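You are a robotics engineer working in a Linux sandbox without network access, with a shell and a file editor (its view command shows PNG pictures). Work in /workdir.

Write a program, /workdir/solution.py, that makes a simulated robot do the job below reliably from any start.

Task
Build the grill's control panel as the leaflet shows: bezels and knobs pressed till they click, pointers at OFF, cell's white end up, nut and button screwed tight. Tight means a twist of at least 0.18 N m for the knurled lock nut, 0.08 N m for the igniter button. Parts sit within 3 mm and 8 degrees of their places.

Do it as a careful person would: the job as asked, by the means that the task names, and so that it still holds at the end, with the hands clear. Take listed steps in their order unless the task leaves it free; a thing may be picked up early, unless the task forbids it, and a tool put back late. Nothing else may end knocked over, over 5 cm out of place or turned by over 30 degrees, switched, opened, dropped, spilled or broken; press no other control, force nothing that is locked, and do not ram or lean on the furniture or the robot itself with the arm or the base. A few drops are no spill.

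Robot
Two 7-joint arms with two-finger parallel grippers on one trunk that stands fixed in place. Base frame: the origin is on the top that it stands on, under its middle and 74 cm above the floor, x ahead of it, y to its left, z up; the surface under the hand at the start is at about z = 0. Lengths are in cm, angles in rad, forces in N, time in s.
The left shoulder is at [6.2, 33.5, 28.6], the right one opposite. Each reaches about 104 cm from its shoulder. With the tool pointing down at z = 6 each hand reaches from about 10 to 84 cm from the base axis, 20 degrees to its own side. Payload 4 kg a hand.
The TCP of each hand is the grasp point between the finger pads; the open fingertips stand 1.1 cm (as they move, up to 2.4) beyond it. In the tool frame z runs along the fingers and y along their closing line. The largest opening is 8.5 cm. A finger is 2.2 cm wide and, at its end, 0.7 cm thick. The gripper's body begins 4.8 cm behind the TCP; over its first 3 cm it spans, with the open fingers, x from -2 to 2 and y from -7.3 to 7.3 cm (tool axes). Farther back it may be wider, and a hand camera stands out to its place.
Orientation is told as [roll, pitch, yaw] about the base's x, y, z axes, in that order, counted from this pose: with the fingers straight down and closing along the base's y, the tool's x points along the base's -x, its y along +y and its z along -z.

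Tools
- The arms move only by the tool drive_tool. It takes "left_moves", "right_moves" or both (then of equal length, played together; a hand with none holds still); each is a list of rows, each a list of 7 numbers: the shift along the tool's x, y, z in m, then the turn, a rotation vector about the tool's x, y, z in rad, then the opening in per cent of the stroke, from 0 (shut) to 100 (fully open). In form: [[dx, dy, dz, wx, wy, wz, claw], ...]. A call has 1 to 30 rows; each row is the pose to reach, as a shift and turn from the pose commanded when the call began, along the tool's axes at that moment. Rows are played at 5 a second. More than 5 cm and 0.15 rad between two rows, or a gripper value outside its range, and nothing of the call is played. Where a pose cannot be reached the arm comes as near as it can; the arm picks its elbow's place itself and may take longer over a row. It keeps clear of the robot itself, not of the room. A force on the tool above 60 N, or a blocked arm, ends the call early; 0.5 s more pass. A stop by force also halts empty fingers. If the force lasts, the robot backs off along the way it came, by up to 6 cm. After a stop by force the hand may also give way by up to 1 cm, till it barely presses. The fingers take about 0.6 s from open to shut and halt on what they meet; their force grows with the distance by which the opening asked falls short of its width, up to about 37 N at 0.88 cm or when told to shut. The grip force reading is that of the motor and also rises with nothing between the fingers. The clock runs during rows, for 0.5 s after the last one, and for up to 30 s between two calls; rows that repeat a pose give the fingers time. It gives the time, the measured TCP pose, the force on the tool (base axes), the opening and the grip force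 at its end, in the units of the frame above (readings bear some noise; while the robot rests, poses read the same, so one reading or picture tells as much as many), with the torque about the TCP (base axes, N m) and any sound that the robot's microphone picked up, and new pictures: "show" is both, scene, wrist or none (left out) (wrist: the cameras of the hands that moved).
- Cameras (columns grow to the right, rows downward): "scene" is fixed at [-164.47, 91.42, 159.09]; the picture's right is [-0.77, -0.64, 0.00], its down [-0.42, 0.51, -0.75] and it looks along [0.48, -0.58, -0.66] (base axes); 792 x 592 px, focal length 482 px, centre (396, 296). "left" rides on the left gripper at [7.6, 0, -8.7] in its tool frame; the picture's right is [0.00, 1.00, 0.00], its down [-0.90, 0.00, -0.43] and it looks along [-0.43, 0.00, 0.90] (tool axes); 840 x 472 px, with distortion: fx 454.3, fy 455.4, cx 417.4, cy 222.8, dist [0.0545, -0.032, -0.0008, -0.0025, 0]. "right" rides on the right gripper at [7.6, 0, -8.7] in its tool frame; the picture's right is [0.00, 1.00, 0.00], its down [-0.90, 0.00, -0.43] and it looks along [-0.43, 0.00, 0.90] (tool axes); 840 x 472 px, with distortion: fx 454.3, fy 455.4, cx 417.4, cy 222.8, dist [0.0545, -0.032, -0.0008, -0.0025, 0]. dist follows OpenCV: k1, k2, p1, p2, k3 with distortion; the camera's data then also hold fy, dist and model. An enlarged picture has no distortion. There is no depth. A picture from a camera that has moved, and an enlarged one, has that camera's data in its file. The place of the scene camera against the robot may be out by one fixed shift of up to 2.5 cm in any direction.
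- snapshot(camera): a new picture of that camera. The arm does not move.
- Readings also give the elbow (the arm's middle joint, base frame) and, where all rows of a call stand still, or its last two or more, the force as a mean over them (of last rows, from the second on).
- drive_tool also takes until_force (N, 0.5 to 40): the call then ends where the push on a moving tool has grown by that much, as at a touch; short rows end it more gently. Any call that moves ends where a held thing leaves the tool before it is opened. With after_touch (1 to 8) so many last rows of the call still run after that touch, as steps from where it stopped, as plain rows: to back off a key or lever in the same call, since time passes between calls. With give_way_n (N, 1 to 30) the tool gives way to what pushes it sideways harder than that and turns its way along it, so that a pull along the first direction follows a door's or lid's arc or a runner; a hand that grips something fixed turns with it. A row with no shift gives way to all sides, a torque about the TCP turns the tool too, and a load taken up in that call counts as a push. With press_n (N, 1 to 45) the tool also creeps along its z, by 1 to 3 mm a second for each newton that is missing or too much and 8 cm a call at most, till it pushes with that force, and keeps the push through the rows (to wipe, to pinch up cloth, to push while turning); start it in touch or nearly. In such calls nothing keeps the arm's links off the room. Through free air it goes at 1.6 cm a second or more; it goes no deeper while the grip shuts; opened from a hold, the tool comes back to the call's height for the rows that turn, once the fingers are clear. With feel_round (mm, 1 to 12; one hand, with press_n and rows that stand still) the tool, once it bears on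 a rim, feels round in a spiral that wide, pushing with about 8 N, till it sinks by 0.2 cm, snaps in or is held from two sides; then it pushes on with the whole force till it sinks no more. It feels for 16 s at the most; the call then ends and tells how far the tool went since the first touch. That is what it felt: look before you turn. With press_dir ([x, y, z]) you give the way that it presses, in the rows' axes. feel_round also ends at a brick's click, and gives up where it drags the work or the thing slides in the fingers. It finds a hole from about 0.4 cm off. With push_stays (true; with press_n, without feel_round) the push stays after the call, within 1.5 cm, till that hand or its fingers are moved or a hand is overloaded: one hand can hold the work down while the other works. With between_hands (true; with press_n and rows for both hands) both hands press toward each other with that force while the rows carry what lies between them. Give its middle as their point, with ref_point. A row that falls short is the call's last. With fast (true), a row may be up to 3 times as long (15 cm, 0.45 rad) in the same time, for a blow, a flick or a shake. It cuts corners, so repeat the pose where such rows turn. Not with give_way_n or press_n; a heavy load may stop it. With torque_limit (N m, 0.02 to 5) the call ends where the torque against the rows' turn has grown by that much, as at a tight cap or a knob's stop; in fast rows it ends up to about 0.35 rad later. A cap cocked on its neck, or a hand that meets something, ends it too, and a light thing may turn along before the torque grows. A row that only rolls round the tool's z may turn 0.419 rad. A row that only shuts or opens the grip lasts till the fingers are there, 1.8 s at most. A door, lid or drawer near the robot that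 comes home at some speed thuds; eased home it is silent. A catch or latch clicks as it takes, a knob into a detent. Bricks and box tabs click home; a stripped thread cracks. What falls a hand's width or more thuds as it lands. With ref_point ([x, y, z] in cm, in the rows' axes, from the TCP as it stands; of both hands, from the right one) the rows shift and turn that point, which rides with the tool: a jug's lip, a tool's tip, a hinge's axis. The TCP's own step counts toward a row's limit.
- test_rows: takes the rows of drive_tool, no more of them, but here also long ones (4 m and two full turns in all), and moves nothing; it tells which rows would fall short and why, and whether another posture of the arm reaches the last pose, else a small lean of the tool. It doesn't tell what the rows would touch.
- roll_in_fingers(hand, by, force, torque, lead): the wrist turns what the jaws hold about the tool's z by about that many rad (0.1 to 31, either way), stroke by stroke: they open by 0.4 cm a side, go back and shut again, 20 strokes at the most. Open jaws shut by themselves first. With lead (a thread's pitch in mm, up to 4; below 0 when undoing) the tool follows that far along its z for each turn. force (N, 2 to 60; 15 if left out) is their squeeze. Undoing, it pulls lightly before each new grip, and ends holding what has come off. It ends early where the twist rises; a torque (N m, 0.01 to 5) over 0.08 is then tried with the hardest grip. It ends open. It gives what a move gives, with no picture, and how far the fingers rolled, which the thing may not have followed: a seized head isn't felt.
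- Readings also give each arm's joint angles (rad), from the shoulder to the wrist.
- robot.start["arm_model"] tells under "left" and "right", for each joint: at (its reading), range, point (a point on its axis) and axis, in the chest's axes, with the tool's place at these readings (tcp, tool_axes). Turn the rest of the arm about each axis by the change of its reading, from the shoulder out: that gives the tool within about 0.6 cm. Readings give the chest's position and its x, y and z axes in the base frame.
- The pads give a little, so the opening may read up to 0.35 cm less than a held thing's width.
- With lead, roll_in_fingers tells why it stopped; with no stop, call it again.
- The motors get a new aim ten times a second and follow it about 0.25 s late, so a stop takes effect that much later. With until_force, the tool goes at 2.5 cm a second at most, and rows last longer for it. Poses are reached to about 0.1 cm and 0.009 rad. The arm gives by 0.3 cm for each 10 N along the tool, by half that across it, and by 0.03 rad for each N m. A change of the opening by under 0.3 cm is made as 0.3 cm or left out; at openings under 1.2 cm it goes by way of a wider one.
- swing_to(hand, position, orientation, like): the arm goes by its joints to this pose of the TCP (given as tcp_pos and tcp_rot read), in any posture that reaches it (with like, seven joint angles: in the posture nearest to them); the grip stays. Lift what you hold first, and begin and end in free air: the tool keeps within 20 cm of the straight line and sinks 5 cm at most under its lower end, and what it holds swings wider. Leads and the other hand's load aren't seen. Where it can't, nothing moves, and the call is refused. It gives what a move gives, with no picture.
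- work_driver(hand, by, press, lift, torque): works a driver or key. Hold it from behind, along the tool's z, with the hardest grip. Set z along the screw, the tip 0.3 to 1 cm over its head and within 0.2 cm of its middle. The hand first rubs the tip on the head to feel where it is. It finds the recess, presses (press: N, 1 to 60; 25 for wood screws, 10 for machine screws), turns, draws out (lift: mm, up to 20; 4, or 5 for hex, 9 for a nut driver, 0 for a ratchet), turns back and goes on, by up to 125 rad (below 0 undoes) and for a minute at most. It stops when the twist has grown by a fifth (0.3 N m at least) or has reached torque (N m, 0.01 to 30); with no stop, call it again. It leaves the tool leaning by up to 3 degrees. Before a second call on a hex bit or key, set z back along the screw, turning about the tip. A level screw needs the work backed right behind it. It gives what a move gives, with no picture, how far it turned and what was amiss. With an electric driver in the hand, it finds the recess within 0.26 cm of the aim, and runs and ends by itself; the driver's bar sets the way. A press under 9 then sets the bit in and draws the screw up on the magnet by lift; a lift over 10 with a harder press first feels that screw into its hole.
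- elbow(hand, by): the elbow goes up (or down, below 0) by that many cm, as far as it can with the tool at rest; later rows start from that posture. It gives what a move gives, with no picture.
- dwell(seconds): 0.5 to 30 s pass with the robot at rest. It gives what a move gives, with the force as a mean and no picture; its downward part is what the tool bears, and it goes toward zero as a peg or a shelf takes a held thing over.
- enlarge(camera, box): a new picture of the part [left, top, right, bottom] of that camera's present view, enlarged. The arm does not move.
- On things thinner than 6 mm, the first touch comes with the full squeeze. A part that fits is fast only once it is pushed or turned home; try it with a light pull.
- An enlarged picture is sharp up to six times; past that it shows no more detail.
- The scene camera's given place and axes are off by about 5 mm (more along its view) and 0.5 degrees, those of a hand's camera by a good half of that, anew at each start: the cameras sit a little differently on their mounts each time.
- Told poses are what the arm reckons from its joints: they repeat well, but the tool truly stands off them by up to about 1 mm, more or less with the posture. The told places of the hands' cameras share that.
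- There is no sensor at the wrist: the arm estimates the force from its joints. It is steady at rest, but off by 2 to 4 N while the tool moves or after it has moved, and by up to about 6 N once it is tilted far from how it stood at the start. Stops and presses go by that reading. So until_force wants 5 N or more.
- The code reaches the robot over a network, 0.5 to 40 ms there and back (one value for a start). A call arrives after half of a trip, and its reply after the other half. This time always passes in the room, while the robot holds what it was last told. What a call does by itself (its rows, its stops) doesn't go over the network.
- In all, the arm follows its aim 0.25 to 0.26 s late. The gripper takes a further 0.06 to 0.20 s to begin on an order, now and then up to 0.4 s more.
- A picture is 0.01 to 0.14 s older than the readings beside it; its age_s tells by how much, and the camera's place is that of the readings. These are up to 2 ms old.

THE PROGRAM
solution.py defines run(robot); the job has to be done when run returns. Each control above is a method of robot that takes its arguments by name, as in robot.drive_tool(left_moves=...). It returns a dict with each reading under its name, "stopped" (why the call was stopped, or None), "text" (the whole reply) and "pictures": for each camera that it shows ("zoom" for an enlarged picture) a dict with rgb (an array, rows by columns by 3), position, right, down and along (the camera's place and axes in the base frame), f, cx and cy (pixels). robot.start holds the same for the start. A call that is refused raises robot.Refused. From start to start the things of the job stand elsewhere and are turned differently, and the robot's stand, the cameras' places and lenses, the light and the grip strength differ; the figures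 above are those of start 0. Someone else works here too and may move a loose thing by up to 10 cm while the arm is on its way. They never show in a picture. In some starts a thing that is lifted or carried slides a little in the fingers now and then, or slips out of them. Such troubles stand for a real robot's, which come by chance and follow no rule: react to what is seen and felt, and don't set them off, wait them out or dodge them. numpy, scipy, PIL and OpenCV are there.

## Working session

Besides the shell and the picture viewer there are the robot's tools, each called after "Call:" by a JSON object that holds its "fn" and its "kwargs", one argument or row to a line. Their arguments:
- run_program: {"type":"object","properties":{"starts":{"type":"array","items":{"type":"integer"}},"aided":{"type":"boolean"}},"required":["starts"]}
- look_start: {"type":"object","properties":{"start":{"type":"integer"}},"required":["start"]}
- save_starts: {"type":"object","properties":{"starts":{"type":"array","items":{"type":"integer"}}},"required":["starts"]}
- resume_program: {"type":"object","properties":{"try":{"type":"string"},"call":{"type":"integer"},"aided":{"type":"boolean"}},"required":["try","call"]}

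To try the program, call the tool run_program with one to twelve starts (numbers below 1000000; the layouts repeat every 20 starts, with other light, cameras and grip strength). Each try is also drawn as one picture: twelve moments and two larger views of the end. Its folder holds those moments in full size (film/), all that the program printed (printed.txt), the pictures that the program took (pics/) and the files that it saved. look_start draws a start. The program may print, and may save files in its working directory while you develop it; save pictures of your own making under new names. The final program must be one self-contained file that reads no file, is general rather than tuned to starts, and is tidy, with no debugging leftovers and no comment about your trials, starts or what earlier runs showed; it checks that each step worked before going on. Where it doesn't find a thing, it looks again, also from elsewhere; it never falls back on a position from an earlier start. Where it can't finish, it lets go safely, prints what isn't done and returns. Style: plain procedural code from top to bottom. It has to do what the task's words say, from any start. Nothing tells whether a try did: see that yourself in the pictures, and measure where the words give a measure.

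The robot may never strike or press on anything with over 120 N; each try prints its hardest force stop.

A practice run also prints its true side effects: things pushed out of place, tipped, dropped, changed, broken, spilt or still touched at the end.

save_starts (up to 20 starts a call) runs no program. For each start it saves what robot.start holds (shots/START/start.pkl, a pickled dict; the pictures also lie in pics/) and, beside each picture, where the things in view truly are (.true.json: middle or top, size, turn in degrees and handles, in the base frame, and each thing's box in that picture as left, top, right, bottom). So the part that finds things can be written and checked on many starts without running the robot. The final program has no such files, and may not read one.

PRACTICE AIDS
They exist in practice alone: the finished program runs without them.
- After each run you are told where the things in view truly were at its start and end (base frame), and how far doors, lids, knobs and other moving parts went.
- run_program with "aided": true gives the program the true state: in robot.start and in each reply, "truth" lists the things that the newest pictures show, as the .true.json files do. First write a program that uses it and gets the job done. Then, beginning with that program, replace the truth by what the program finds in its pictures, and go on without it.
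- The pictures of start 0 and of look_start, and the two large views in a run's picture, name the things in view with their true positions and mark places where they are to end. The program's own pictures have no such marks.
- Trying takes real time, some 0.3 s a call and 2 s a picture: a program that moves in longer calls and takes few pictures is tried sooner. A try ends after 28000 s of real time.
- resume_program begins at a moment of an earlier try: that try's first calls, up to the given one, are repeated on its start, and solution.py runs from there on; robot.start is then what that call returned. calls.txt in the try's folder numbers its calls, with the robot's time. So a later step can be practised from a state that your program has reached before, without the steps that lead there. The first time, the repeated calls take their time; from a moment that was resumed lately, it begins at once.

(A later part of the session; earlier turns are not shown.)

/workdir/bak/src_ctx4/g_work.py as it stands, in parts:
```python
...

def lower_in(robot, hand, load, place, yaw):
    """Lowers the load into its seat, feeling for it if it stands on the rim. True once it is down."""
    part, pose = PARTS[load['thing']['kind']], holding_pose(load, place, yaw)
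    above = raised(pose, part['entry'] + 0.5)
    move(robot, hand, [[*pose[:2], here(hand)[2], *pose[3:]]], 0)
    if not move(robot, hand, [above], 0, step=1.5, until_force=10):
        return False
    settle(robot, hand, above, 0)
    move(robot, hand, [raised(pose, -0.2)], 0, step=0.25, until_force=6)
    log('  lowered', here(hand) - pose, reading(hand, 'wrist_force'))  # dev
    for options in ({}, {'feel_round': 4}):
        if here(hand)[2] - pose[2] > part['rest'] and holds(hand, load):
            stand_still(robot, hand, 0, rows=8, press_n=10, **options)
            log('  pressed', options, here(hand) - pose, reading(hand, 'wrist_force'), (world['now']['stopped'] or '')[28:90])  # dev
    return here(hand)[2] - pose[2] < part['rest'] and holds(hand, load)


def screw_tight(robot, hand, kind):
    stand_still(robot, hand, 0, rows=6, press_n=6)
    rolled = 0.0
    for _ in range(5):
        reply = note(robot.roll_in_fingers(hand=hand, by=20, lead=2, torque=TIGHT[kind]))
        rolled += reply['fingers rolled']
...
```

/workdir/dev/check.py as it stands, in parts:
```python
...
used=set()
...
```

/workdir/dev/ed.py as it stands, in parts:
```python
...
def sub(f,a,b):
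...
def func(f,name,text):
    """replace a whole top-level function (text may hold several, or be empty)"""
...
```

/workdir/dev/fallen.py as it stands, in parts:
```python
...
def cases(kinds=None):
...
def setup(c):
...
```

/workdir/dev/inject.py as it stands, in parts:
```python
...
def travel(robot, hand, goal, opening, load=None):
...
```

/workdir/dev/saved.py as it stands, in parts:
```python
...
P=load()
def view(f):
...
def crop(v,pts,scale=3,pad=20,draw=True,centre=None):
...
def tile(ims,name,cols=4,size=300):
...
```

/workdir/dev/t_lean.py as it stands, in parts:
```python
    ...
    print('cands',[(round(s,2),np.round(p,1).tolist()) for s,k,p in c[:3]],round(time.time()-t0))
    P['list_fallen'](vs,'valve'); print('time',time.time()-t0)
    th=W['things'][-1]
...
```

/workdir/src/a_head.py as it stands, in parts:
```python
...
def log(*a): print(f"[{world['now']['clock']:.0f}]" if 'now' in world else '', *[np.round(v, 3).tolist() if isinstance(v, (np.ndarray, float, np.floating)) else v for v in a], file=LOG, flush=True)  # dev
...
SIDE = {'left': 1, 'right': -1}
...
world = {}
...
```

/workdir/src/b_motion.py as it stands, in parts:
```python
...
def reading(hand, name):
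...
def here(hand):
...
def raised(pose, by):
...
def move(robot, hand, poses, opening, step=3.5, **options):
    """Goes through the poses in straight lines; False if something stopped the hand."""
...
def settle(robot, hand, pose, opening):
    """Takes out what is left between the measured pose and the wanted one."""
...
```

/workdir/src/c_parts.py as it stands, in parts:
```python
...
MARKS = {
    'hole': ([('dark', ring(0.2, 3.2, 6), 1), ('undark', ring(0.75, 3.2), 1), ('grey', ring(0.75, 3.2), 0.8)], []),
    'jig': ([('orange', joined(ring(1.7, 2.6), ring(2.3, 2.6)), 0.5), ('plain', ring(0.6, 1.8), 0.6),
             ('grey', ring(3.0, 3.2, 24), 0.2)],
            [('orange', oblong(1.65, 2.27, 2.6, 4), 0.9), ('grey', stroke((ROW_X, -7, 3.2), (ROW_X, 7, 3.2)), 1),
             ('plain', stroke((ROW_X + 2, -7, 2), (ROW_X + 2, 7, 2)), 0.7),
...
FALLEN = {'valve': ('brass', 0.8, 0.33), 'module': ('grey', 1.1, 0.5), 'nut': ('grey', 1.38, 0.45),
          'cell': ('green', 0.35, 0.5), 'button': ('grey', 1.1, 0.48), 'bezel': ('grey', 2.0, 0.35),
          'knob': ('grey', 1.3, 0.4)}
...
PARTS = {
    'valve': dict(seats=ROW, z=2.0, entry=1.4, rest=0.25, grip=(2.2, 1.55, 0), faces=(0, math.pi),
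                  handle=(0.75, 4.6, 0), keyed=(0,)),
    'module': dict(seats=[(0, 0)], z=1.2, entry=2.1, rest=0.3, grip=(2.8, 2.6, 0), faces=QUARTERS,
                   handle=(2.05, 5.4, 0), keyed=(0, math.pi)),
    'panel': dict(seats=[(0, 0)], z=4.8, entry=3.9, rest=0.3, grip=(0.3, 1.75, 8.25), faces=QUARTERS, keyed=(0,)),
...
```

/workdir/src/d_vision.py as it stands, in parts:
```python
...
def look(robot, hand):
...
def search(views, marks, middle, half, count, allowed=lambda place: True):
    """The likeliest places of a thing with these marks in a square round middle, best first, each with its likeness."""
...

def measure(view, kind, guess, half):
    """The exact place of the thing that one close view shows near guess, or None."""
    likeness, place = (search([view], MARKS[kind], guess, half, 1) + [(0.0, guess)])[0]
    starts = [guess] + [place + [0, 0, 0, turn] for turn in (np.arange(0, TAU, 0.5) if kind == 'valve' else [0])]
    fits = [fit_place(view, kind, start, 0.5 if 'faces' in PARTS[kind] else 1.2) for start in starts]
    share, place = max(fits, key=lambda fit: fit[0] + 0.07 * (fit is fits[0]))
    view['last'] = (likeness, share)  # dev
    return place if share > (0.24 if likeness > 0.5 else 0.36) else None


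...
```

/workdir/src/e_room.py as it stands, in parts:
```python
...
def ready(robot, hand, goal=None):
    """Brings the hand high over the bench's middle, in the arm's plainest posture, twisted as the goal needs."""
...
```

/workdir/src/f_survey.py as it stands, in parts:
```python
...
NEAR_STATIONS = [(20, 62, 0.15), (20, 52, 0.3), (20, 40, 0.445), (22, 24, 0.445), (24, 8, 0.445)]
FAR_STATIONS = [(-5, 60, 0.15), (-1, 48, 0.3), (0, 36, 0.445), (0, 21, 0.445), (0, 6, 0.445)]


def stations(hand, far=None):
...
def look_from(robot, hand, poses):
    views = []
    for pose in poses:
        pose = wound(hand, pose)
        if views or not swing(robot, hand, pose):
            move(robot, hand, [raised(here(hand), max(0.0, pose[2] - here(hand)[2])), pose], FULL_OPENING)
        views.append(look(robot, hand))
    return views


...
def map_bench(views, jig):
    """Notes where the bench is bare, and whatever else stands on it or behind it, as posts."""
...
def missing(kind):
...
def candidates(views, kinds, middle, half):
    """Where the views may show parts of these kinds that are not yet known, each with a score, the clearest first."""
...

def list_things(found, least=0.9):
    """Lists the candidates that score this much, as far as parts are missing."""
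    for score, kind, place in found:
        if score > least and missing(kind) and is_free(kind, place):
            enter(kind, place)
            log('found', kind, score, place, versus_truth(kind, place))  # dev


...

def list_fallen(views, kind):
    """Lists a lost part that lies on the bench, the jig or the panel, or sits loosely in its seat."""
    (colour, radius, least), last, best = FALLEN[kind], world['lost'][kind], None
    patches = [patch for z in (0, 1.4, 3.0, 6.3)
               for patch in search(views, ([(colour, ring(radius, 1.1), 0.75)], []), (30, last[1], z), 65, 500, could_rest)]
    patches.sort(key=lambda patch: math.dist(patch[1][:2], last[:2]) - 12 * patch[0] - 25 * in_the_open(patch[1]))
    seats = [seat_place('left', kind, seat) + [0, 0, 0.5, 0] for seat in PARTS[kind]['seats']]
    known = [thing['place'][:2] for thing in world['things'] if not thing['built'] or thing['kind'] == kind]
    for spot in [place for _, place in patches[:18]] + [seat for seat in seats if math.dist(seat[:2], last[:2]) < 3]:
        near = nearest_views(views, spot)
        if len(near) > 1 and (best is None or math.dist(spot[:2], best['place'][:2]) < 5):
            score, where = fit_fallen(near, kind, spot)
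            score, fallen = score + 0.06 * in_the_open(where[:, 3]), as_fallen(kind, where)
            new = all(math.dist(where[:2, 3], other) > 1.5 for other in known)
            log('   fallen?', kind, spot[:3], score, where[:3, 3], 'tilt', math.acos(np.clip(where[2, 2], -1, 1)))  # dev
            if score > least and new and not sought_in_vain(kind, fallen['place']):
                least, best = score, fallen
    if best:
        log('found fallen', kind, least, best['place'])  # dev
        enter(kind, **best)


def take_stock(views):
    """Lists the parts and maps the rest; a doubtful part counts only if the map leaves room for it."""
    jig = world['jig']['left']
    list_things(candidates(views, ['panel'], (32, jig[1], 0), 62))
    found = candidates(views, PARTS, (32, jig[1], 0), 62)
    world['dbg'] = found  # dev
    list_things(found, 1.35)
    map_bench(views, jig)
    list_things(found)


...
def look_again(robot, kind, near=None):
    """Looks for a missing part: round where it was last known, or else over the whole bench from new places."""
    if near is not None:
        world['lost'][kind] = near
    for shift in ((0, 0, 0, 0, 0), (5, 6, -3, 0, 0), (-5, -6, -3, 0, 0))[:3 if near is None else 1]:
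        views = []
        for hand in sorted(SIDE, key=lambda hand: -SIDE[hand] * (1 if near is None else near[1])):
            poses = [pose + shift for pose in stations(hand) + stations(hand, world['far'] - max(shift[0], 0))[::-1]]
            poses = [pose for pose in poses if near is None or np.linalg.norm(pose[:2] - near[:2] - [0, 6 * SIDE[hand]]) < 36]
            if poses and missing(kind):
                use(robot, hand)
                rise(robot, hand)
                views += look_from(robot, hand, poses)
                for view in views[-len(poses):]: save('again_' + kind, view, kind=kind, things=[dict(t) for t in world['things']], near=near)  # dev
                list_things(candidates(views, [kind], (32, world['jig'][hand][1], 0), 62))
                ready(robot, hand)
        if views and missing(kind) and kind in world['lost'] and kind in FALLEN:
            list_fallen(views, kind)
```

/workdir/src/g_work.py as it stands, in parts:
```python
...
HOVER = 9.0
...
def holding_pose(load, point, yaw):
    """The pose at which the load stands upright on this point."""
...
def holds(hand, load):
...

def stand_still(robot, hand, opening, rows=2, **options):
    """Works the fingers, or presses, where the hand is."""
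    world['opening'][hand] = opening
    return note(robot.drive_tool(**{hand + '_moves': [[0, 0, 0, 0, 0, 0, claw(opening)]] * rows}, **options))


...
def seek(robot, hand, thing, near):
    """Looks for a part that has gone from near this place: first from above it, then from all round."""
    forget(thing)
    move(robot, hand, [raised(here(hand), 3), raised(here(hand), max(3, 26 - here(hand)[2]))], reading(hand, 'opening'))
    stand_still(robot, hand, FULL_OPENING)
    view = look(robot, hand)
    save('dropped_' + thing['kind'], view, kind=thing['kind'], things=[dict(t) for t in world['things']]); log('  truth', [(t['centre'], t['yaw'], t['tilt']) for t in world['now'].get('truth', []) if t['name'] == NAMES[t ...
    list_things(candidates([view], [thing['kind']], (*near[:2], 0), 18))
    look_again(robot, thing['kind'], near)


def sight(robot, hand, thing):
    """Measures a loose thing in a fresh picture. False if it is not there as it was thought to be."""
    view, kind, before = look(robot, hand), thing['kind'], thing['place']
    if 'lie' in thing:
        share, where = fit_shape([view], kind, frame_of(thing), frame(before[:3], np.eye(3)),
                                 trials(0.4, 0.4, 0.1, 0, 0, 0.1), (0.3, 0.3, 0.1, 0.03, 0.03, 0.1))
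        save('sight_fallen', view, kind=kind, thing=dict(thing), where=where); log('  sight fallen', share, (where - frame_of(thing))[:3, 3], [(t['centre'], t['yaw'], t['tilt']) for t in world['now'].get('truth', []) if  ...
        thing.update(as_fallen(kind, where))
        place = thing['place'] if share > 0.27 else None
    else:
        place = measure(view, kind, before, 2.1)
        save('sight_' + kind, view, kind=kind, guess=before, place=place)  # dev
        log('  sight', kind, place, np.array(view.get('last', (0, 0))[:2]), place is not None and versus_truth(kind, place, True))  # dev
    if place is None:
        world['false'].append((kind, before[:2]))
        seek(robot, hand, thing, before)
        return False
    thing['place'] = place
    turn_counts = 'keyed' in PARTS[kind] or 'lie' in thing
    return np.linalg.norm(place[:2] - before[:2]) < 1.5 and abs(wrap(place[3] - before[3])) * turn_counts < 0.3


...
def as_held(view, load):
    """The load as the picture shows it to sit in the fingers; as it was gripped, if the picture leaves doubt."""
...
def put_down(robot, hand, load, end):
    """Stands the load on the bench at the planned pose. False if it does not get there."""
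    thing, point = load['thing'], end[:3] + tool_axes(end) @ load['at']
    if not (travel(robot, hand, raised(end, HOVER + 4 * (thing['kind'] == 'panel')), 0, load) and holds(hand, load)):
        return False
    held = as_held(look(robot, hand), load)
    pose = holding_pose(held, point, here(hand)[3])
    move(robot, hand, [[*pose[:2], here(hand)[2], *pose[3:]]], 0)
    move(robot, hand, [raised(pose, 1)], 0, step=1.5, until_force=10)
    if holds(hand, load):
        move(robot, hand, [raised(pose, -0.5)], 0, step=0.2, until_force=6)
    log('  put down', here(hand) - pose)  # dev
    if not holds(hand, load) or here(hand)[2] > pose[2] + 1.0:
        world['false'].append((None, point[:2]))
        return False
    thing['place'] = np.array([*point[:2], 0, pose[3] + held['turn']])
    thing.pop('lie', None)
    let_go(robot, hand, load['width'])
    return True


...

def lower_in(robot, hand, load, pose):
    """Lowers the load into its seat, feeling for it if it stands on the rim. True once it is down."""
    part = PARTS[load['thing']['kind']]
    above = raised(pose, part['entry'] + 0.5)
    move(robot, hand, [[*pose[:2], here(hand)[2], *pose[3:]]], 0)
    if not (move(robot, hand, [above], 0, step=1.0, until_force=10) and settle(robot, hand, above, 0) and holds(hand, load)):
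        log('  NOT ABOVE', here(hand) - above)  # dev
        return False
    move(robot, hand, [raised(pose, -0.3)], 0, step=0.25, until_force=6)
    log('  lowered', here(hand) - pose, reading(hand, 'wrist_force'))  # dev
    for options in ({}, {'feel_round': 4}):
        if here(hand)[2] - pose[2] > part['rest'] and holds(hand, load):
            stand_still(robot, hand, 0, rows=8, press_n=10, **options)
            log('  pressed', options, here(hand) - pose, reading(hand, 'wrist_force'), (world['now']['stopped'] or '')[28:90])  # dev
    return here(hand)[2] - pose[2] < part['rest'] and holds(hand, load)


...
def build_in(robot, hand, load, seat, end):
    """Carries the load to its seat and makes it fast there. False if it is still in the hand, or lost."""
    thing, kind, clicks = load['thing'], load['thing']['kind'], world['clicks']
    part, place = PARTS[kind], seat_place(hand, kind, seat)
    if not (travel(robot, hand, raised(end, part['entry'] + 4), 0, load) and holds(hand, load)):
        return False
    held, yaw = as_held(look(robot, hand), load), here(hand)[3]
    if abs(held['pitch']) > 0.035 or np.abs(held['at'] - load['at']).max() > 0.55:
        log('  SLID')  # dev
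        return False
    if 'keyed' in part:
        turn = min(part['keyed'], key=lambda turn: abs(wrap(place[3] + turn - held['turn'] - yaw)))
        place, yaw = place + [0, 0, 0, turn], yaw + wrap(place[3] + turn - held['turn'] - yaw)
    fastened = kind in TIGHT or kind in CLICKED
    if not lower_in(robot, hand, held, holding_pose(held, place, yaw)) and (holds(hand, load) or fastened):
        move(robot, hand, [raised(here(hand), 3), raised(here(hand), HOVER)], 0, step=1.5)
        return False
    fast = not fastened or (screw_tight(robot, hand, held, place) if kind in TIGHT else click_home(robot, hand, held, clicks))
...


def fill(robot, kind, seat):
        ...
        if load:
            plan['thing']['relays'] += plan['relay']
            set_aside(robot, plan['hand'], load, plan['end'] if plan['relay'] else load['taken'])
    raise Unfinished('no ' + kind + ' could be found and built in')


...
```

View /tmp/lean.png

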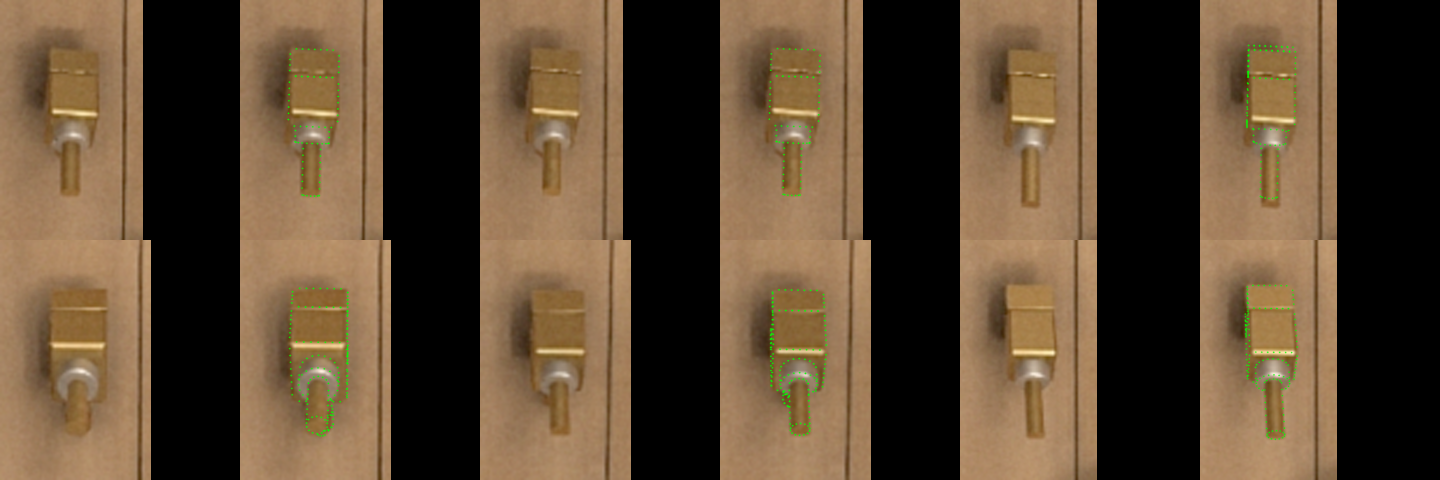

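```bash
cd /workdir; cat dev/fallen.py; cat dev/t_list.py; python3 - <<'EOF'
import sys; sys.path.insert(0,'/workdir/dev')
from fallen import *
for i,c in enumerate(cases()):
    vs,t=setup(c)
    print(i,c['kind'],c['dropped'].split('/')[-2],len(vs),t and (np.round(t['centre'],2).tolist(),t['tilt'],t['yaw']))
EOF
```

```text
import sys; sys.path.insert(0,'/workdir/dev')
from saved import *
def cases(kinds=None):
    out=[]
    for run in sorted(glob.glob('/workdir/runs/023_start*')):
        fs=sorted(glob.glob(run+'/v*_*.pkl')); cur=None
        for f in fs:
            tag=os.path.basename(f)[5:-4]
            if tag.startswith('dropped_'): cur=dict(kind=tag[8:],dropped=f,fallen=[],run=run); out.append(cur)
            elif tag.startswith('fallen_'): cur['fallen'].append(f)
    return [c for c in out if c['fallen'] and (kinds is None or c['kind'] in kinds)]
def setup(c):
    w=pickle.load(open(c['run']+'/world.pkl','rb')); P['world'].update({k:v for k,v in w.items() if k!='now'})
    vs=[view(f) for f in c['fallen']]; P['world']['things']=vs[0]['things']
    ts=[t for v in vs for t in v['truth'] or [] if t['name']==P['NAMES'][c['kind']]]
    t=min(ts,key=lambda t:math.dist(t['centre'],vs[0]['centre'])) if ts else None
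    return vs,t
if __name__=='__main__':
    for i,c in enumerate(cases()):
        vs,t=setup(c); print(i,c['run'][-7:],c['kind'],len(vs),t and (t['centre'],round(t['yaw']),round(t['tilt'])))
import sys,time; sys.path.insert(0,'/workdir/dev')
from sv import *
from saved import *
W=P['world']; P['log']=lambda *a:print(*[np.round(v,2).tolist() if isinstance(v,(np.ndarray,float,np.floating)) else v for v in a],flush=True)
if sys.argv[1]=='real':
    W.update(pickle.load(open('/tmp/world_022_start45.pkl','rb')))
    V=[view(f) for f in files('again_valve','022_start45')[:7]]
    print([v['tool'][:2].round().tolist() for v in V])
    W['things']=V[0]['things']; W['lost']={'valve':np.array([20.44,42.11,15.82])}
    t=time.time(); P['list_fallen'](V,'valve'); print(time.time()-t)
else:
    run=sys.argv[1]; V,T=survey(run); W.update(pickle.load(open(f'/tmp/world_{run}.pkl','rb')))
    P['enter']=lambda *a,**k:None
    for kind in sys.argv[2:]:
        out=[]; P['log']=lambda *a: out.append(a)
        W['lost']={kind:np.array([38,20,15])}; t=time.time(); P['list_fallen'](V,kind)
        print(run,kind,f'{time.time()-t:.0f}s',sorted([(round(float(a[3]),2),a[4].round().tolist()) for a in out if 'fallen?' in a[0]])[-3:],[round(a[2],2) for a in out if 'found' in a[0]],flush=True)
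0 valve 023_start0 3 ([43.7, 30.0, 2.6], 90, -82.0)
1 valve 023_start0 3 ([20.9, 17.0, 1.1], 90, 64.0)
2 valve 023_start0 3 ([44.5, 28.0, 2.8], 106, 40.0)
3 valve 023_start0 3 ([21.2, 17.4, 1.1], 90, 61.0)
4 module 023_start0 3 ([37.1, 44.8, 1.4], 90, -159.0)
5 nut 023_start0 2 ([62.9, 47.6, 0.5], 180, 54.0)
6 cell 023_start0 3 ([32.0, 43.3, 0.7], 90, -4.0)
7 button 023_start0 3 ([62.9, 51.4, 1.3], 180, -1.0)
8 valve 023_start10 3 ([19.6, 27.7, 1.1], 90, -96.0)
9 valve 023_start10 3 ([43.7, 25.8, 2.6], 90, 141.0)
10 valve 023_start10 1 ([22.5, 41.2, 1.4], 84, 98.0)
11 valve 023_start10 3 ([10.4, 17.6, 3.2], 0, 50.0)
12 module 023_start10 3 ([19.6, 20.8, 1.4], 90, 34.0)
13 cell 023_start10 3 ([27.2, 19.4, 7.0], 90, 39.0)
14 button 023_start10 3 ([44.3, 26.8, 1.3], 0, -161.0)
15 bezel 023_start10 3 ([29.6, 21.0, 7.2], 14, -94.0)
16 bezel 023_start10 3 ([38.1, -10.2, 1.0], 14, -30.0)
17 valve 023_start12 3 ([13.7, 10.7, 1.1], 90, 149.0)
18 valve 023_start12 3 ([20.6, 22.0, 2.3], 90, 127.0)
19 valve 023_start12 3 ([46.0, 36.7, 1.1], 90, -89.0)
20 valve 023_start12 3 ([18.5, 91.6, 1.1], 90, 91.0)
21 module 023_start12 1 ([4.3, 21.3, 1.4], 90, 38.0)
22 nut 023_start12 3 ([50.5, 28.1, 0.5], 0, 42.0)
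23 cell 023_start12 3 ([35.9, 37.1, 0.7], 90, 80.0)
24 button 023_start12 3 ([46.4, 40.7, 1.5], 127, 45.0)
25 valve 023_start4 3 ([38.5, 9.5, 2.6], 90, -162.0)
26 valve 023_start4 3 ([36.3, 4.0, 2.5], 92, 180.0)
27 valve 023_start4 3 ([21.7, 17.0, 1.4], 84, 1.0)
28 valve 023_start4 3 ([23.5, 76.7, 2.6], 90, 39.0)
29 module 023_start4 3 ([26.6, 5.6, 3.8], 79, -180.0)
30 nut 023_start4 3 ([27.1, -1.0, 7.3], 4, -96.0)
31 bezel 023_start4 3 ([29.9, 17.5, 7.0], 4, -29.0)
32 bezel 023_start4 3 ([49.5, -30.0, 0.7], 0, -59.0)
33 bezel 023_start4 3 ([37.9, -44.3, 0.7], 0, -79.0)
34 bezel 023_start4 3 ([31.2, -37.1, 0.7], 0, -125.0)
35 knob 023_start4 3 ([45.2, -29.4, 2.3], 24, 122.0)
36 knob 023_start4 1 ([59.8, -24.0, 1.6], 180, -164.0)
37 knob 023_start4 3 ([32.2, -19.7, 8.0], 4, -120.0)
38 knob 023_start4 3 ([50.1, -45.3, 1.6], 0, -107.0)
39 valve 023_start6 3 ([43.5, 5.8, 4.1], 90, 180.0)
40 valve 023_start6 3 ([30.3, 10.4, 6.4], 0, -153.0)
41 valve 023_start6 3 ([37.1, 4.7, 1.8], 77, -1.0)
42 valve 023_start6 3 ([9.4, 13.2, 1.1], 90, -19.0)
43 module 023_start6 3 ([27.1, -4.7, 4.4], 68, 90.0)
44 nut 023_start6 3 ([42.2, 10.5, 0.5], 0, -124.0)
45 cell 023_start6 3 ([34.2, 6.1, 8.5], 63, -88.0)
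46 bezel 023_start6 3 ([48.4, -17.0, 0.7], 0, -18.0)
47 bezel 023_start6 3 ([37.8, -13.3, 1.3], 22, 10.0)
48 bezel 023_start6 3 ([30.1, -14.6, 7.1], 4, 79.0)
49 bezel 023_start6 3 ([25.6, -37.5, 0.7], 0, -155.0)
50 knob 023_start6 3 ([46.0, -7.2, 2.3], 96, -79.0)
51 knob 023_start6 3 ([49.5, -26.5, 1.6], 0, 173.0)
52 knob 023_start6 3 ([15.7, -14.2, 1.6], 180, -162.0)
53 knob 023_start6 3 ([31.9, -34.5, 1.6], 180, 92.0)
```

```bash
cd /workdir; cat > /tmp/a.py <<'EOF'
import sys; sys.path.insert(0,'/workdir/dev')
from saved import *
ims=[]
for n in list(range(6,16))+list(range(20,30)):
    f=glob.glob(f'runs/025_start60/v{n:03d}_*.pkl')[0]; v=view(f)
    pts=P['spread'](P['joined'](P['ring'](4,0),P['ring'](4,5)),[50.3,50.5,0,0])
    if P['shown'](v,P['project'](v,np.array([50.3,50.5,2.0]))):
        im=crop(v,pts,4,0,False); cv2.putText(im,f"{n} {np.round(v['position']).astype(int).tolist()}",(2,24),0,.8,(255,255,0),2); ims.append(im)
tile(ims,'/tmp/lean.png',6,250)
EOF
python3 /tmp/a.py
```

```text
(no output)
```

View /tmp/lean.png

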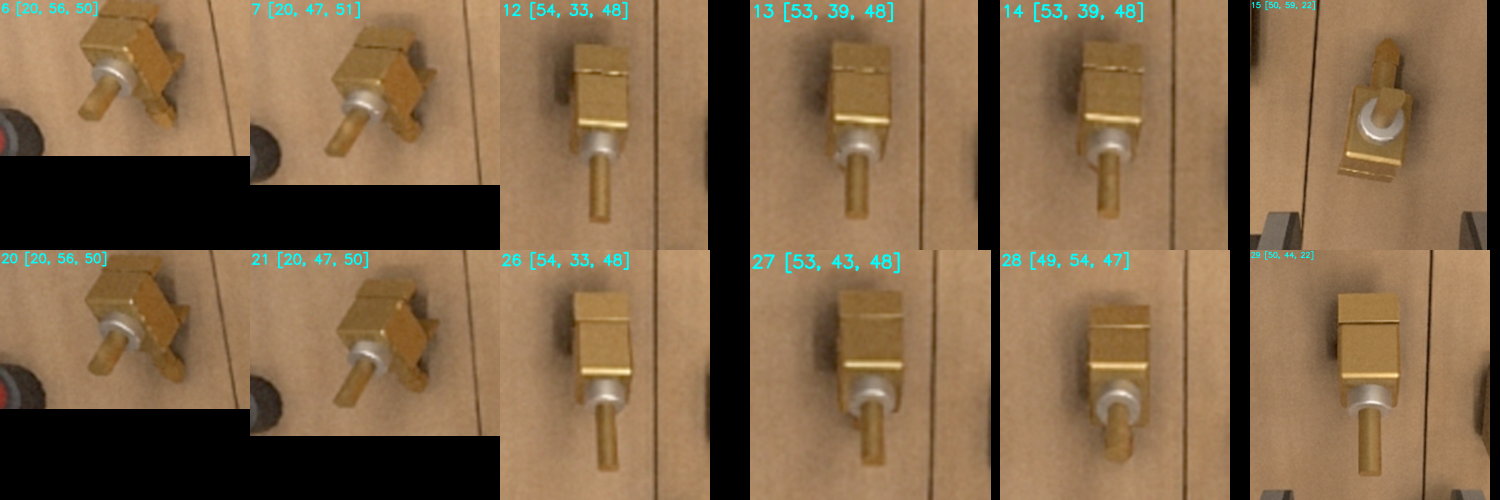

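```bash
cd /workdir; awk '$0 ~ /2[5-8][0-9]\.[0-9]/' runs/025_start60/calls.txt | cut -c1-220 | sed -n 1,40p; python3 - <<'EOF'
import sys; sys.path.insert(0,'/workdir/dev')
from saved import *
for n in list(range(6,15))+list(range(20,29)):
    f=glob.glob(f'runs/025_start60/v{n:03d}_*.pkl')[0]; v=view(f); print(n,np.round(v['tool'],2))
EOF
```

```text
145 251.2 s drive_tool
146 251.2 s test_rows
147 255.1 s drive_tool
148 256.6 s drive_tool
149 258.1 s drive_tool
150 258.2 s snapshot
151 259.1 s drive_tool
152 267.7 s swing_to
153 267.8 s snapshot
154 269.1 s drive_tool
155 269.1 s snapshot
156 270.6 s drive_tool
157 270.7 s snapshot
158 272.4 s drive_tool
159 272.4 s snapshot
160 274.2 s drive_tool
161 274.2 s snapshot
162 277.6 s drive_tool
163 277.6 s snapshot
164 279.4 s drive_tool
165 279.4 s snapshot
166 280.7 s drive_tool
167 280.8 s snapshot
168 281.7 s drive_tool
169 281.7 s snapshot
170 283.5 s drive_tool
6 [20.05 62.05 39.95  1.58  0.15  0.  ]
7 [19.9  51.85 40.06  1.57  0.29  0.  ]
8 [19.98 40.05 39.98  1.57  0.45  0.  ]
9 [22.06 24.05 40.12  1.57  0.44  0.  ]
10 [24.1   8.03 40.01  1.57  0.44  0.  ]
11 [53.66 21.19 37.14  1.58  0.44  0.  ]
12 [53.74 35.99 36.94  1.57  0.45 -0.  ]
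13 [ 5.309e+01  4.286e+01  3.691e+01  1.570e+00  3.600e-01 -1.000e-02]
14 [52.99 42.83 36.96  1.57  0.35 -0.  ]
20 [20.   61.99 39.96  1.57  0.16  0.  ]
21 [19.93 51.95 39.97  1.57  0.29 -0.  ]
22 [20.02 39.97 39.99  1.57  0.44  0.  ]
23 [21.98 24.08 40.17  1.57  0.45 -0.  ]
24 [23.95  7.95 39.96  1.57  0.44  0.  ]
25 [53.75 21.1  36.96  1.57  0.44  0.  ]
26 [53.79 36.06 37.1   1.57  0.45 -0.  ]
27 [52.61 47.97 36.98  1.58  0.3   0.  ]
28 [48.8  60.06 37.07  1.57  0.15 -0.  ]
```

```bash
cd /workdir; cat dev/ed.py; cat dev/sv.py dev/t_stock.py; grep -h "feel_round" runs/02[0-5]_start*/log.txt | wc -l; grep -c "feel_round" runs/02[0-5]_start*/log.txt | grep -v ":0"; grep -h "pressed {}" runs/02[25]_start*/log.txt | wc -l; for k in valve module nut cell button bezel knob panel; do echo -n "$k: "; grep -h "found $k" runs/02[0-5]_start*/log.txt | awk '{print $4}' | sort -n | head -12 | tr '\n' ' '; echo; done
```

```text
import re
def sub(f,a,b):
    p='/workdir/src/'+f; s=open(p).read(); assert s.count(a)==1,(f,a,s.count(a)); open(p,'w').write(s.replace(a,b))
def func(f,name,text):
    """replace a whole top-level function (text may hold several, or be empty)"""
    p='/workdir/src/'+f; s=open(p).read()
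    m=re.search(r'^def '+name+r'\(.*?(?=^\S|\Z)',s,re.S|re.M); assert m,(f,name)
    tail='\n\n\n' if m.end()<len(s) else '\n'
    open(p,'w').write(s[:m.start()]+(text.strip('\n')+tail if text.strip() else '')+s[m.end():])
"""survey views of a full run, from its pics folder and log"""
import sys; sys.path.insert(0,'/workdir/dev')
from saved import P,np,cv2,glob
import json,re,data2
from scipy.spatial.transform import Rotation as Rot
CAM=np.column_stack([[0,1,0],[-0.9,0,-0.43],[-0.43,0,0.9]]); CAM=CAM/np.linalg.norm(CAM,axis=0)
def pic_view(f,opening=8.5):
    d=json.load(open(f)); d['rgb']=np.ascontiguousarray(cv2.imread(f[:-4]+'png')[...,::-1]); hand=f.split('_')[-1][:-5]
    A=np.column_stack([d['right'],d['down'],d['along']])@CAM.T; r,p,y=Rot.from_matrix(A*[-1,1,-1]).as_euler('xyz')
    return P['as_view'](d,hand,np.array([*(d['position']-A@[7.6,0,-8.7]),y,p,r]),opening)
def survey(run):
    F=[f for f in sorted(glob.glob(f'/workdir/runs/{run}/pics/*.json')) if not f.split('/')[-1].startswith('000')][:32]
    V=[v for v in map(pic_view,F) if v['tool'][2]>30][:20]
    W=P['world']; W['mount']={}; W['jig']={}
    for l in open(f'/workdir/runs/{run}/log.txt'):
        if 'calibrated' in l:
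            a,b,j=[json.loads(x) for x in re.findall(r'\[[^\[\]]*,[^\[\]]*\]',l)]; h=l.split()[2]; W['mount'][h]=np.r_[a,np.array(b)/1000]; W['jig'][h]=np.array(j)
    W['wood']={h:P['wood_hue']([v for v in V if v['hand']==h][:5]) for h in P['SIDE']}
    W['shoulders']={'left':np.array([6.2,33.5,28.6]),'right':np.array([6.2,-33.5,28.6])}
    W.update(things=[dict(kind='jig',place=W['jig']['left'],built=True)],posts=np.zeros((0,4)),false=[],tried=[],working=None)
    return V,data2.parts(int(run.split('start')[1]))
import sys,time,resource,pickle,shutil,os; sys.path.insert(0,'/workdir/dev')
from sv import *
os.chdir('/tmp'); P['log']=lambda *a:None
for run in sys.argv[1:]:
    V,T=survey(run); W=P['world']; W.pop('bench',0); t=time.time(); P['take_stock'](V); shutil.copy('map.pkl',f'/tmp/map_{run}.pkl')
    ok=lambda k,p: any(q[0]==k and np.hypot(*(p[:2]-q[1:3]))<1.2 for q in T)
    print(run,'%.0fs'%(time.time()-t),resource.getrusage(0).ru_maxrss//1024,'MB',len(W['things'])-1,'wrong',[(t['kind'],t['place'][:2].round()) for t in W['things'][2:] if not ok(t['kind'],t['place'])],'low true',sorted((round(float(f[0]),2),f[1]) for f in W['dbg'] if ok(*f[1:]))[:2],'high false',sorted((round(float(f[0]),2),f[1]) for f in W['dbg'] if not ok(*f[1:]))[-2:],flush=True)
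    pickle.dump({k:v for k,v in W.items() if k!='now'},open(f'/tmp/world_{run}.pkl','wb'))
31
runs/021_start8/log.txt:2
runs/022_start47/log.txt:1
runs/022_start49/log.txt:2
runs/022_start50/log.txt:1
runs/022_start51/log.txt:1
runs/023_start11/log.txt:1
runs/023_start6/log.txt:5
runs/024_start4/log.txt:2
runs/024_start8/log.txt:2
runs/025_start60/log.txt:6
runs/025_start62/log.txt:1
runs/025_start63/log.txt:2
runs/025_start64/log.txt:1
runs/025_start65/log.txt:1
runs/025_start66/log.txt:3
22
valve: 0.986 0.987 0.988 0.988 0.989 0.991 0.994 0.995 1.039 1.071 1.16 1.237 
module: 0.984 0.999 1.609 1.619 1.687 1.701 1.71 1.714 1.731 1.744 1.744 1.745 
nut: 1.0 1.0 1.0 1.604 1.669 1.701 1.703 1.71 1.714 1.727 1.733 1.74 
cell: 0.99 0.992 1.291 1.492 1.59 1.621 1.634 1.642 1.65 1.651 1.655 1.658 
button: 0.998 1.0 1.615 1.626 1.627 1.635 1.639 1.663 1.664 1.672 1.673 1.674 
bezel: 1.0 1.0 1.0 1.0 1.0 1.0 1.0 1.0 1.249 1.393 1.407 1.428 
knob: 0.814 0.941 0.949 0.949 0.949 0.949 0.949 0.95 0.95 0.951 0.954 0.97 
panel: 1.0 1.0 1.613 1.618 1.629 1.647 1.651 1.651 1.653 1.66 1.661 1.664 
```

```bash
cd /workdir; for r in 022_start47 022_start49 022_start50 022_start51 025_start62 025_start63 025_start64 025_start65 025_start66; do echo == $r; grep -B5 -A4 "feel_round" runs/$r/log.txt | cut -c1-190 | grep -v "sight\|  grip"; done | head -120;  for k in valve module nut cell button bezel knob panel; do echo -n "$k: "; grep -h "found $k" runs/02[2-5]_start*/log.txt | awk '{print $4}' | sort -n | head -12 | tr '\n' ' '; echo; done
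```

```text
== 022_start47
[526]   held [-0.155, -0.0, -0.009] -0.001 0.0 [0.802, 0.815]
[533]   lowered [0.041, -0.054, 1.332, 0.003, 0.003] [-0.9, 1.4, 0.0]
[535]   pressed {} [0.071, -0.104, 1.312, 0.001, 0.01] [-2.1, 1.8, 7.6] 
[541]   pressed {'feel_round': 4} [-0.049, 0.146, -0.048, -0.006, -0.011] [0.6, -0.4, 1.4] : it sank and bears again, or is held from two sides; the comm
[544]   seated module 0.828 [-0.025, 0.062, -0.0, 0.008] 
[557] choose panel (0, 0) right at [42.338, -6.268, 0.0, -0.025] yaw 4.687 pitch 0 w 0.3 cost 4.751  end [35.321, -5.947, 9.05, 4.713, 0.0]
== 022_start49
[441]   held [-0.063, -0.018, -0.006] -0.0 0.0 [0.777, 0.789]
[448]   lowered [0.012, 0.015, 1.399, 0.0, -0.002] [0.2, -0.3, 0.4]
[450]   pressed {} [-0.008, 0.055, 1.379, 0.0, 0.003] [-0.4, -1.9, 8.6] 
[456]   pressed {'feel_round': 4} [0.002, -0.065, 0.029, -0.026, -0.01] [-0.6, 0.1, -0.4] ): it sank and bears again, or is held from two sides; the com
[458]   seated module 0.715 [-0.027, -0.037, -0.0, -0.02] 
[458] choose panel (0, 0) right at [42.936, -18.014, 0.0, 0.01] yaw 4.723 pitch 0 w 0.3 cost 3.382  end [35.32, -15.914, 9.05, 4.717, 0.0]
--
[693]   held [0.032, -0.028, 0.0] 0.0 -0.0 [0.708, 0.684]
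[700]   lowered [0.02, -0.013, 0.937, 0.0, 0.002] [0.3, 1.6, -0.2]
[702]   pressed {} [0.09, -0.103, 0.927, -0.0, 0.002] [0.4, 2.9, 8.8] 
[711]   pressed {'feel_round': 4} [-0.18, 0.007, 0.557, -0.004, -0.009] [2.0, 0.5, -1.2] : it sank and bears again, or is held from two sides; the comm
[777]   rolled 13.963 None [27.11, -16.0, 10.61, -1.405, -0.01]
[815]   rolled 4.73 the twist at the wrist rose to the torque asked for [27.05, -16.01, 10.51, 1.105, 0.006]
[817]   seated button 0.56 [-0.075, -0.015, -0.0, -0.0] 
[832] choose bezel (2.9, 18.5) right at [50.307, -50.301, 0.0, 0.0] yaw 0.785 pitch 0 w 5.7 cost 0.515  end [29.887, 2.562, 8.419, 2.361, 0.0]
== 022_start50
[325]   held [0.167, -0.01, 0.009] 0.0 0.0 [0.653, 0.676]
[331]   lowered [-0.021, 0.064, 1.293, 0.005, -0.002] [1.2, -1.0, -1.8]
[334]   pressed {} [-0.011, 0.064, 1.283, -0.004, 0.005] [-0.1, 1.1, 8.9] 
[336]   pressed {'feel_round': 4} [0.109, 0.074, 0.083, -0.006, -0.005] [1.9, -0.5, -0.9] : it sank and bears again, or is held from two sides; the comm
[339]   seated valve 0.509 [-0.018, 0.069, -0.0, -0.007] 
[339] choose valve (2.9, -18.5) left at [7.661, 21.666, 0.0, 2.118] yaw 2.118 pitch -0.5 w 2.2 cost 13.488 relay end [17.501, 7.499, 4.251, 2.356, -0.5]
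== 022_start51
[950]   held [0.058, -0.016, 0.002] 0.0 -0.007 [0.564, 0.577]
[957]   lowered [0.041, 0.053, 1.846, -0.0, 0.002] [1.4, -0.9, 1.1]
[959]   pressed {} [0.041, 0.043, 1.846, -0.0, 0.003] [-1.7, -3.6, 9.7] 
[969]   pressed {'feel_round': 4} [-0.569, -0.147, 0.746, 0.001, -0.002] [0.9, -0.2, 2.6] ): it sank and bears again, or is held from two sides; the com
[978]   held [0.009, -0.023, 0.276] 0.012 0.013 [0.589, 0.75]
[984]   put down [-0.03, 0.023, 0.052, -0.0, -0.002]
[987] choose knob (2.9, 18.5) right at [44.27, -35.045, 0.0, 3.788] yaw 9.548 pitch 0 w 4.5 cost 3.117  end [30.12, 27.482, 10.232, 5.756, 0.0]
== 025_start62
[406]   held [-0.111, -0.061, -0.001] 0.0 0.001 [0.707, 0.727]
[411]   lowered [0.001, -0.047, 1.371, -0.0, 0.002] [0.1, -1.2, 1.3]
[413]   pressed {} [0.001, -0.177, 1.371, -0.0, 0.007] [-0.9, 1.4, 9.4] 
[418]   pressed {'feel_round': 4} [-0.199, 0.023, 0.061, 0.002, -0.014] [1.2, 0.1, 0.3] : it sank and bears again, or is held from two sides; the comm
[421]   seated module 0.798 [-0.017, 0.003, 0.0, -0.003] 
[436] choose panel (0, 0) right at [42.312, -26.101, 0.0, 0.003] yaw 4.716 pitch 0 w 0.3 cost 2.089  end [35.366, -25.998, 9.05, 4.713, 0.0]
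== 025_start63
[961]   held [0.022, 0.02, 0.002] -0.0 -0.022 [0.723, 0.713]
[967]   lowered [-0.048, -0.007, 1.608, -0.005, 0.0] [-1.4, 0.1, 1.8]
[969]   pressed {} [-0.038, 0.033, 1.608, -0.005, 0.0] [-2.8, -2.2, 10.7] 
[976]   pressed {'feel_round': 4} [0.142, 0.003, 0.148, -0.002, -0.01] [0.4, 0.8, 2.1] ): it sank and bears again, or is held from two sides; the com
[978]   press 14 [0.0, 0.01, -0.02, 0.0, -0.002]
[980]   press 22 [0.0, 0.01, -0.03, 0.0, -0.002]
[988]   on top -0.147
[990] heard: snap
--
[1060]   held [0.053, 0.028, -0.004] 0.0 -0.019 [0.716, 0.736]
[1067]   lowered [-0.051, -0.011, 1.604, 0.001, 0.004] [-0.3, 1.1, 1.7]
[1069]   pressed {} [-0.041, -0.011, 1.604, 0.001, 0.005] [-1.5, 0.1, 9.5] 
[1080]   pressed {'feel_round': 4} [-0.401, -0.331, 0.374, -0.0, -0.005] [1.1, 1.7, 2.6] ): it sank and bears again, or is held from two sides; the com
[1082]   press 14 [0.03, 0.01, -0.01, 0.0, 0.0]
[1084]   press 22 [0.12, 0.09, -0.11, -0.004, -0.002]
[1092]   on top -0.373
[1094] heard: snap
== 025_start64
[466]   held [-0.032, -0.031, -0.007] -0.0 0.0 [0.836, 0.839]
[473]   lowered [0.005, -0.04, 1.387, -0.004, 0.002] [0.7, 0.3, 0.6]
[475]   pressed {} [0.025, -0.08, 1.377, -0.005, 0.007] [0.2, 1.8, 8.4] 
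[482]   pressed {'feel_round': 4} [-0.125, 0.1, 0.087, 0.011, -0.01] [0.6, 0.1, 2.5] : it sank and bears again, or is held from two sides; the comm
[485]   seated module 0.762 [0.044, 0.046, -0.0, 0.009] 
[485] choose panel (0, 0) left at [41.101, -2.034, 0.0, -0.016] yaw 1.555 pitch 0 w 0.3 cost 8.761  end [35.366, -1.027, 9.05, 1.57, 0.0]
== 025_start65
[470]   held [0.028, 0.019, -0.002] 0.0 -0.0 [0.771, 0.821]
[477]   lowered [-0.028, -0.009, 1.402, 0.001, 0.005] [1.2, 0.0, 0.0]
[479]   pressed {} [0.002, 0.011, 1.392, 0.0, 0.002] [0.4, 0.2, 9.0] 
[484]   pressed {'feel_round': 4} [-0.018, -0.129, 0.062, 0.004, 0.023] [0.5, -0.1, -1.4] ): it sank and bears again, or is held from two sides; the com
[486]   seated module 0.718 [0.068, 0.014, 0.0, -0.004] 
[500] choose panel (0, 0) left at [42.576, 4.817, 0.0, 0.043] yaw 1.614 pitch 0 w 0.3 cost 4.121  end [35.415, 4.016, 9.05, 1.571, 0.0]
== 025_start66
[454]   held [-0.008, 0.015, -0.0] 0.001 0.0 [0.803, 0.848]
[461]   lowered [-0.101, -0.031, 1.42, 0.002, -0.001] [-1.1, 0.3, 1.9]
[463]   pressed {} [-0.071, -0.081, 1.42, 0.002, -0.003] [-1.8, 1.8, 10.7] 
[466]   pressed {'feel_round': 4} [-0.001, -0.011, 0.06, 0.005, 0.014] [-1.2, 0.9, 1.9] : it sank and bears again, or is held from two sides; the comm
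[468]   seated module 0.817 [0.029, -0.051, 0.0, -6.273] 
[481] choose panel (0, 0) right at [42.648, -5.822, 0.0, -0.01] yaw 4.703 pitch 0 w 0.3 cost 1.196  end [35.239, -5.971, 9.05, 4.712, 0.0]
--
[931]   held [0.169, 0.036, -0.141] 0.002 -0.0 [0.529, 0.636]
[939]   lowered [-0.064, -0.085, 0.511, 0.0, -0.002] [-1.3, 0.6, -0.2]
[941]   pressed {} [0.006, -0.065, 0.421, 0.0, -0.004] [-1.7, -3.1, 10.2] 
[952]   pressed {'feel_round': 4} [0.156, -0.155, 0.281, -0.028, 0.031] [-1.6, 2.8, 0.0] ): it sank and bears again, or is held from two sides; the com
[953]   press 14 [0.03, 0.03, -0.07, 0.0, 0.004]
[955] heard: snap
[955]   press 22 [-0.03, 0.03, -0.17, 0.002, 0.002]
[958]   seated bezel 0.467 [-0.007, -0.109, 0.0, -0.0] 
--
[1116]   held [0.021, -0.034, 0.005] 0.0 0.003 [0.761, 0.773]
[1122]   lowered [-0.037, 0.021, 1.615, -0.001, -0.0] [-0.9, 1.4, 0.5]
[1124]   pressed {} [-0.037, 0.031, 1.615, -0.001, -0.0] [-2.5, -1.3, 11.2] 
[1141]   pressed {'feel_round': 4} [-0.447, 0.681, 1.665, -0.001, 0.005] [1.0, -0.7, 8.8] 
[1152]   held [0.049, 0.058, -0.0] -0.0 -0.009 [0.745, 0.767]
[1159]   put down [0.015, 0.008, -0.042, -0.001, 0.002]
[1162] choose knob (2.9, 8.5) right at [39.956, -47.415, 0.0, 3.279] yaw 7.206 pitch 0 w 4.5 cost 0.0  end [29.891, 2.531, 10.232, 3.927, 0.0]
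valve: 1.039 1.071 1.16 1.237 1.256 1.276 1.388 1.398 1.406 1.408 1.408 1.415 
module: 1.609 1.619 1.687 1.71 1.714 1.731 1.744 1.745 1.756 1.757 1.769 1.77 
nut: 1.604 1.701 1.703 1.733 1.74 1.742 1.747 1.752 1.754 1.764 1.768 1.771 
cell: 1.291 1.59 1.634 1.642 1.65 1.651 1.655 1.658 1.66 1.669 1.688 1.699 
button: 1.626 1.627 1.635 1.639 1.663 1.664 1.672 1.673 1.674 1.674 1.691 1.695 
bezel: 1.249 1.407 1.428 1.434 1.442 1.455 1.464 1.468 1.47 1.473 1.474 1.48 
knob: 0.954 1.281 1.465 1.467 1.475 1.479 1.496 1.498 1.513 1.516 1.519 1.532 
panel: 1.613 1.618 1.629 1.647 1.651 1.653 1.661 1.664 1.671 1.682 1.683 1.683 
```

```bash
cd /workdir; python3 - <<'EOF'
import sys; sys.path.insert(0,'/workdir/dev')
from ed import *
sub('f_survey.py',"def list_things(found, least=0.9):","def list_things(found, least):")
sub('f_survey.py',"""    list_things(candidates(views, ['panel'], (32, jig[1], 0), 62))
""","""    list_things(candidates(views, ['panel'], (32, jig[1], 0), 62), DOUBTFUL)
""")
sub('f_survey.py',"""    list_things(found, 1.35)
    map_bench(views, jig)
    list_things(found)
""","""    list_things(found, SURE)
    map_bench(views, jig)
    list_things(found, DOUBTFUL)
""")
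sub('f_survey.py',"""FAR_STATIONS = [(-5, 60, 0.15), (-1, 48, 0.3), (0, 36, 0.445), (0, 21, 0.445), (0, 6, 0.445)]
""","""FAR_STATIONS = [(-5, 60, 0.15), (-1, 48, 0.3), (0, 36, 0.445), (0, 21, 0.445), (0, 6, 0.445)]
SURE, DOUBTFUL = 1.35, 0.9
""")
sub('f_survey.py',"""def list_fallen(views, kind):
    \"\"\"Lists a lost part that lies on the bench, the jig or the panel, or sits loosely in its seat.\"\"\"
""","""def list_fallen(views, kind, likely):
    \"\"\"Lists a lost part that lies at a likely place, on the bench, the jig or the panel, or sits loosely in its seat.\"\"\"
""")
sub('f_survey.py',"for spot in [place for _, place in patches[:18]] + [seat","for spot in likely + [place for _, place in patches[:18]] + [seat")
sub('f_survey.py',"        views = []\n        for hand in sorted(SIDE","        views, found = [], []\n        for hand in sorted(SIDE")
sub('f_survey.py',"""                list_things(candidates(views, [kind], (32, world['jig'][hand][1], 0), 62))
                ready(robot, hand)
        if views and missing(kind) and kind in world['lost'] and kind in FALLEN:
            list_fallen(views, kind)
""","""                found = candidates(views, [kind], (32, world['jig'][hand][1], 0), 62)
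                list_things(found, SURE)
                ready(robot, hand)
        if views and missing(kind) and kind in world['lost'] and kind in FALLEN:
            list_fallen(views, kind, [place for score, _, place in found[:2] if score > DOUBTFUL])
        list_things(found, DOUBTFUL)
""")
sub('g_work.py',"list_things(candidates([view], [thing['kind']], (*near[:2], 0), 18))","list_things(candidates([view], [thing['kind']], (*near[:2], 0), 18), SURE)")
sub('d_vision.py','''def measure(view, kind, guess, half):
    """The exact place of the thing that one close view shows near guess, or None."""
    likeness, place = (search([view], MARKS[kind], guess, half, 1) + [(0.0, guess)])[0]''','''def measure(view, kind, guess, handled):
    """The exact place of the thing that one close view shows near guess, or None."""
    likeness, place = (search([view], MARKS[kind], guess, 2.1, 1) + [(0.0, guess)])[0]''')
sub('d_vision.py','''    return place if share > (0.24 if likeness > 0.5 else 0.36) else None
''','''    # A valve that has been handled may lean on its nozzle, and then looks much as if it stood.
    least = 0.39 if kind == 'valve' and handled else 0.24 if likeness > 0.5 else 0.36
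    return place if share > least else None
''')
sub('g_work.py',"place = measure(view, kind, before, 2.1)","place = measure(view, kind, before, kind in world['lost'] or thing['relays'] or thing['failures'])")
sub('g_work.py','''def stand_still(robot''','''def carry(robot, hand, load, goal):
    """True if the hand gets to the goal with its load."""
    return holds(hand, load) and travel(robot, hand, goal, 0, load) and holds(hand, load)


def stand_still(robot''')
sub('g_work.py',"if not (travel(robot, hand, raised(end, HOVER + 4 * (thing['kind'] == 'panel')), 0, load) and holds(hand, load)):","if not carry(robot, hand, load, raised(end, HOVER + 4 * (thing['kind'] == 'panel'))):")
sub('g_work.py',"if not (travel(robot, hand, raised(end, part['entry'] + 4), 0, load) and holds(hand, load)):","if not carry(robot, hand, load, raised(end, part['entry'] + 4)):")
func('g_work.py','lower_in','''
def lower_in(robot, hand, load, place, yaw):
    """Lowers the load into its seat, feeling for it if it stands on the rim. Gives it as it is held once down, or None."""
    def stands_proud():
        return here(hand)[2] - holding_pose(load, place, yaw)[2] > part['rest']

    part, pose = PARTS[load['thing']['kind']], holding_pose(load, place, yaw)
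    above = raised(pose, part['entry'] + 0.5)
    move(robot, hand, [[*pose[:2], here(hand)[2], *pose[3:]]], 0)
    if not (move(robot, hand, [above], 0, step=1.0, until_force=10) and settle(robot, hand, above, 0) and holds(hand, load)):
        log('  NOT ABOVE', here(hand) - above)  # dev
        return None
    move(robot, hand, [raised(pose, -0.3)], 0, step=0.25, until_force=6)
    log('  lowered', here(hand) - pose, reading(hand, 'wrist_force'))  # dev
    for options in ({}, {'feel_round': 4}):
        if stands_proud() and holds(hand, load):
            stand_still(robot, hand, 0, rows=8, press_n=10, **options)
            log('  pressed', options, here(hand) - pose, reading(hand, 'wrist_force'), (world['now']['stopped'] or '')[28:90])  # dev
        if stands_proud() and holds(hand, load):
            load = as_held(look(robot, hand), load)
    return load if holds(hand, load) and not stands_proud() and abs(load['pitch']) < 0.06 else None
''')
sub('g_work.py','''    if not lower_in(robot, hand, held, holding_pose(held, place, yaw)) and (holds(hand, load) or fastened):
''','''    held = lower_in(robot, hand, held, place, yaw)
    if not held and (holds(hand, load) or fastened):
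''')
sub('g_work.py','''            plan['thing']['relays'] += plan['relay']
''','''            plan['thing']['relays' if plan['relay'] else 'failures'] += 1
''')
EOF
sed -i "s/P\['list_fallen'\](vs,kind); s=/P['list_fallen'](vs,kind,*([] if 'old' in sys.argv else [[p for s,_,p in c[:2] if s>0.9]])); s=/" dev/t_again.py; sed -i "s/P\['list_fallen'\](vs,'valve')/P['list_fallen'](vs,'valve',[p for s,_,p in c[:2] if s>0.9])/" dev/t_lean.py
python3 build.py; python3 dev/check.py | grep -v ^unused; (OMP_NUM_THREADS=1 OPENBLAS_NUM_THREADS=1 nohup python3 dev/t_again.py '025_start61,024*' > /tmp/again_new.txt 2>&1 &)
```

```text
1620 lines
never used: ['json', 'os', 'time']
```

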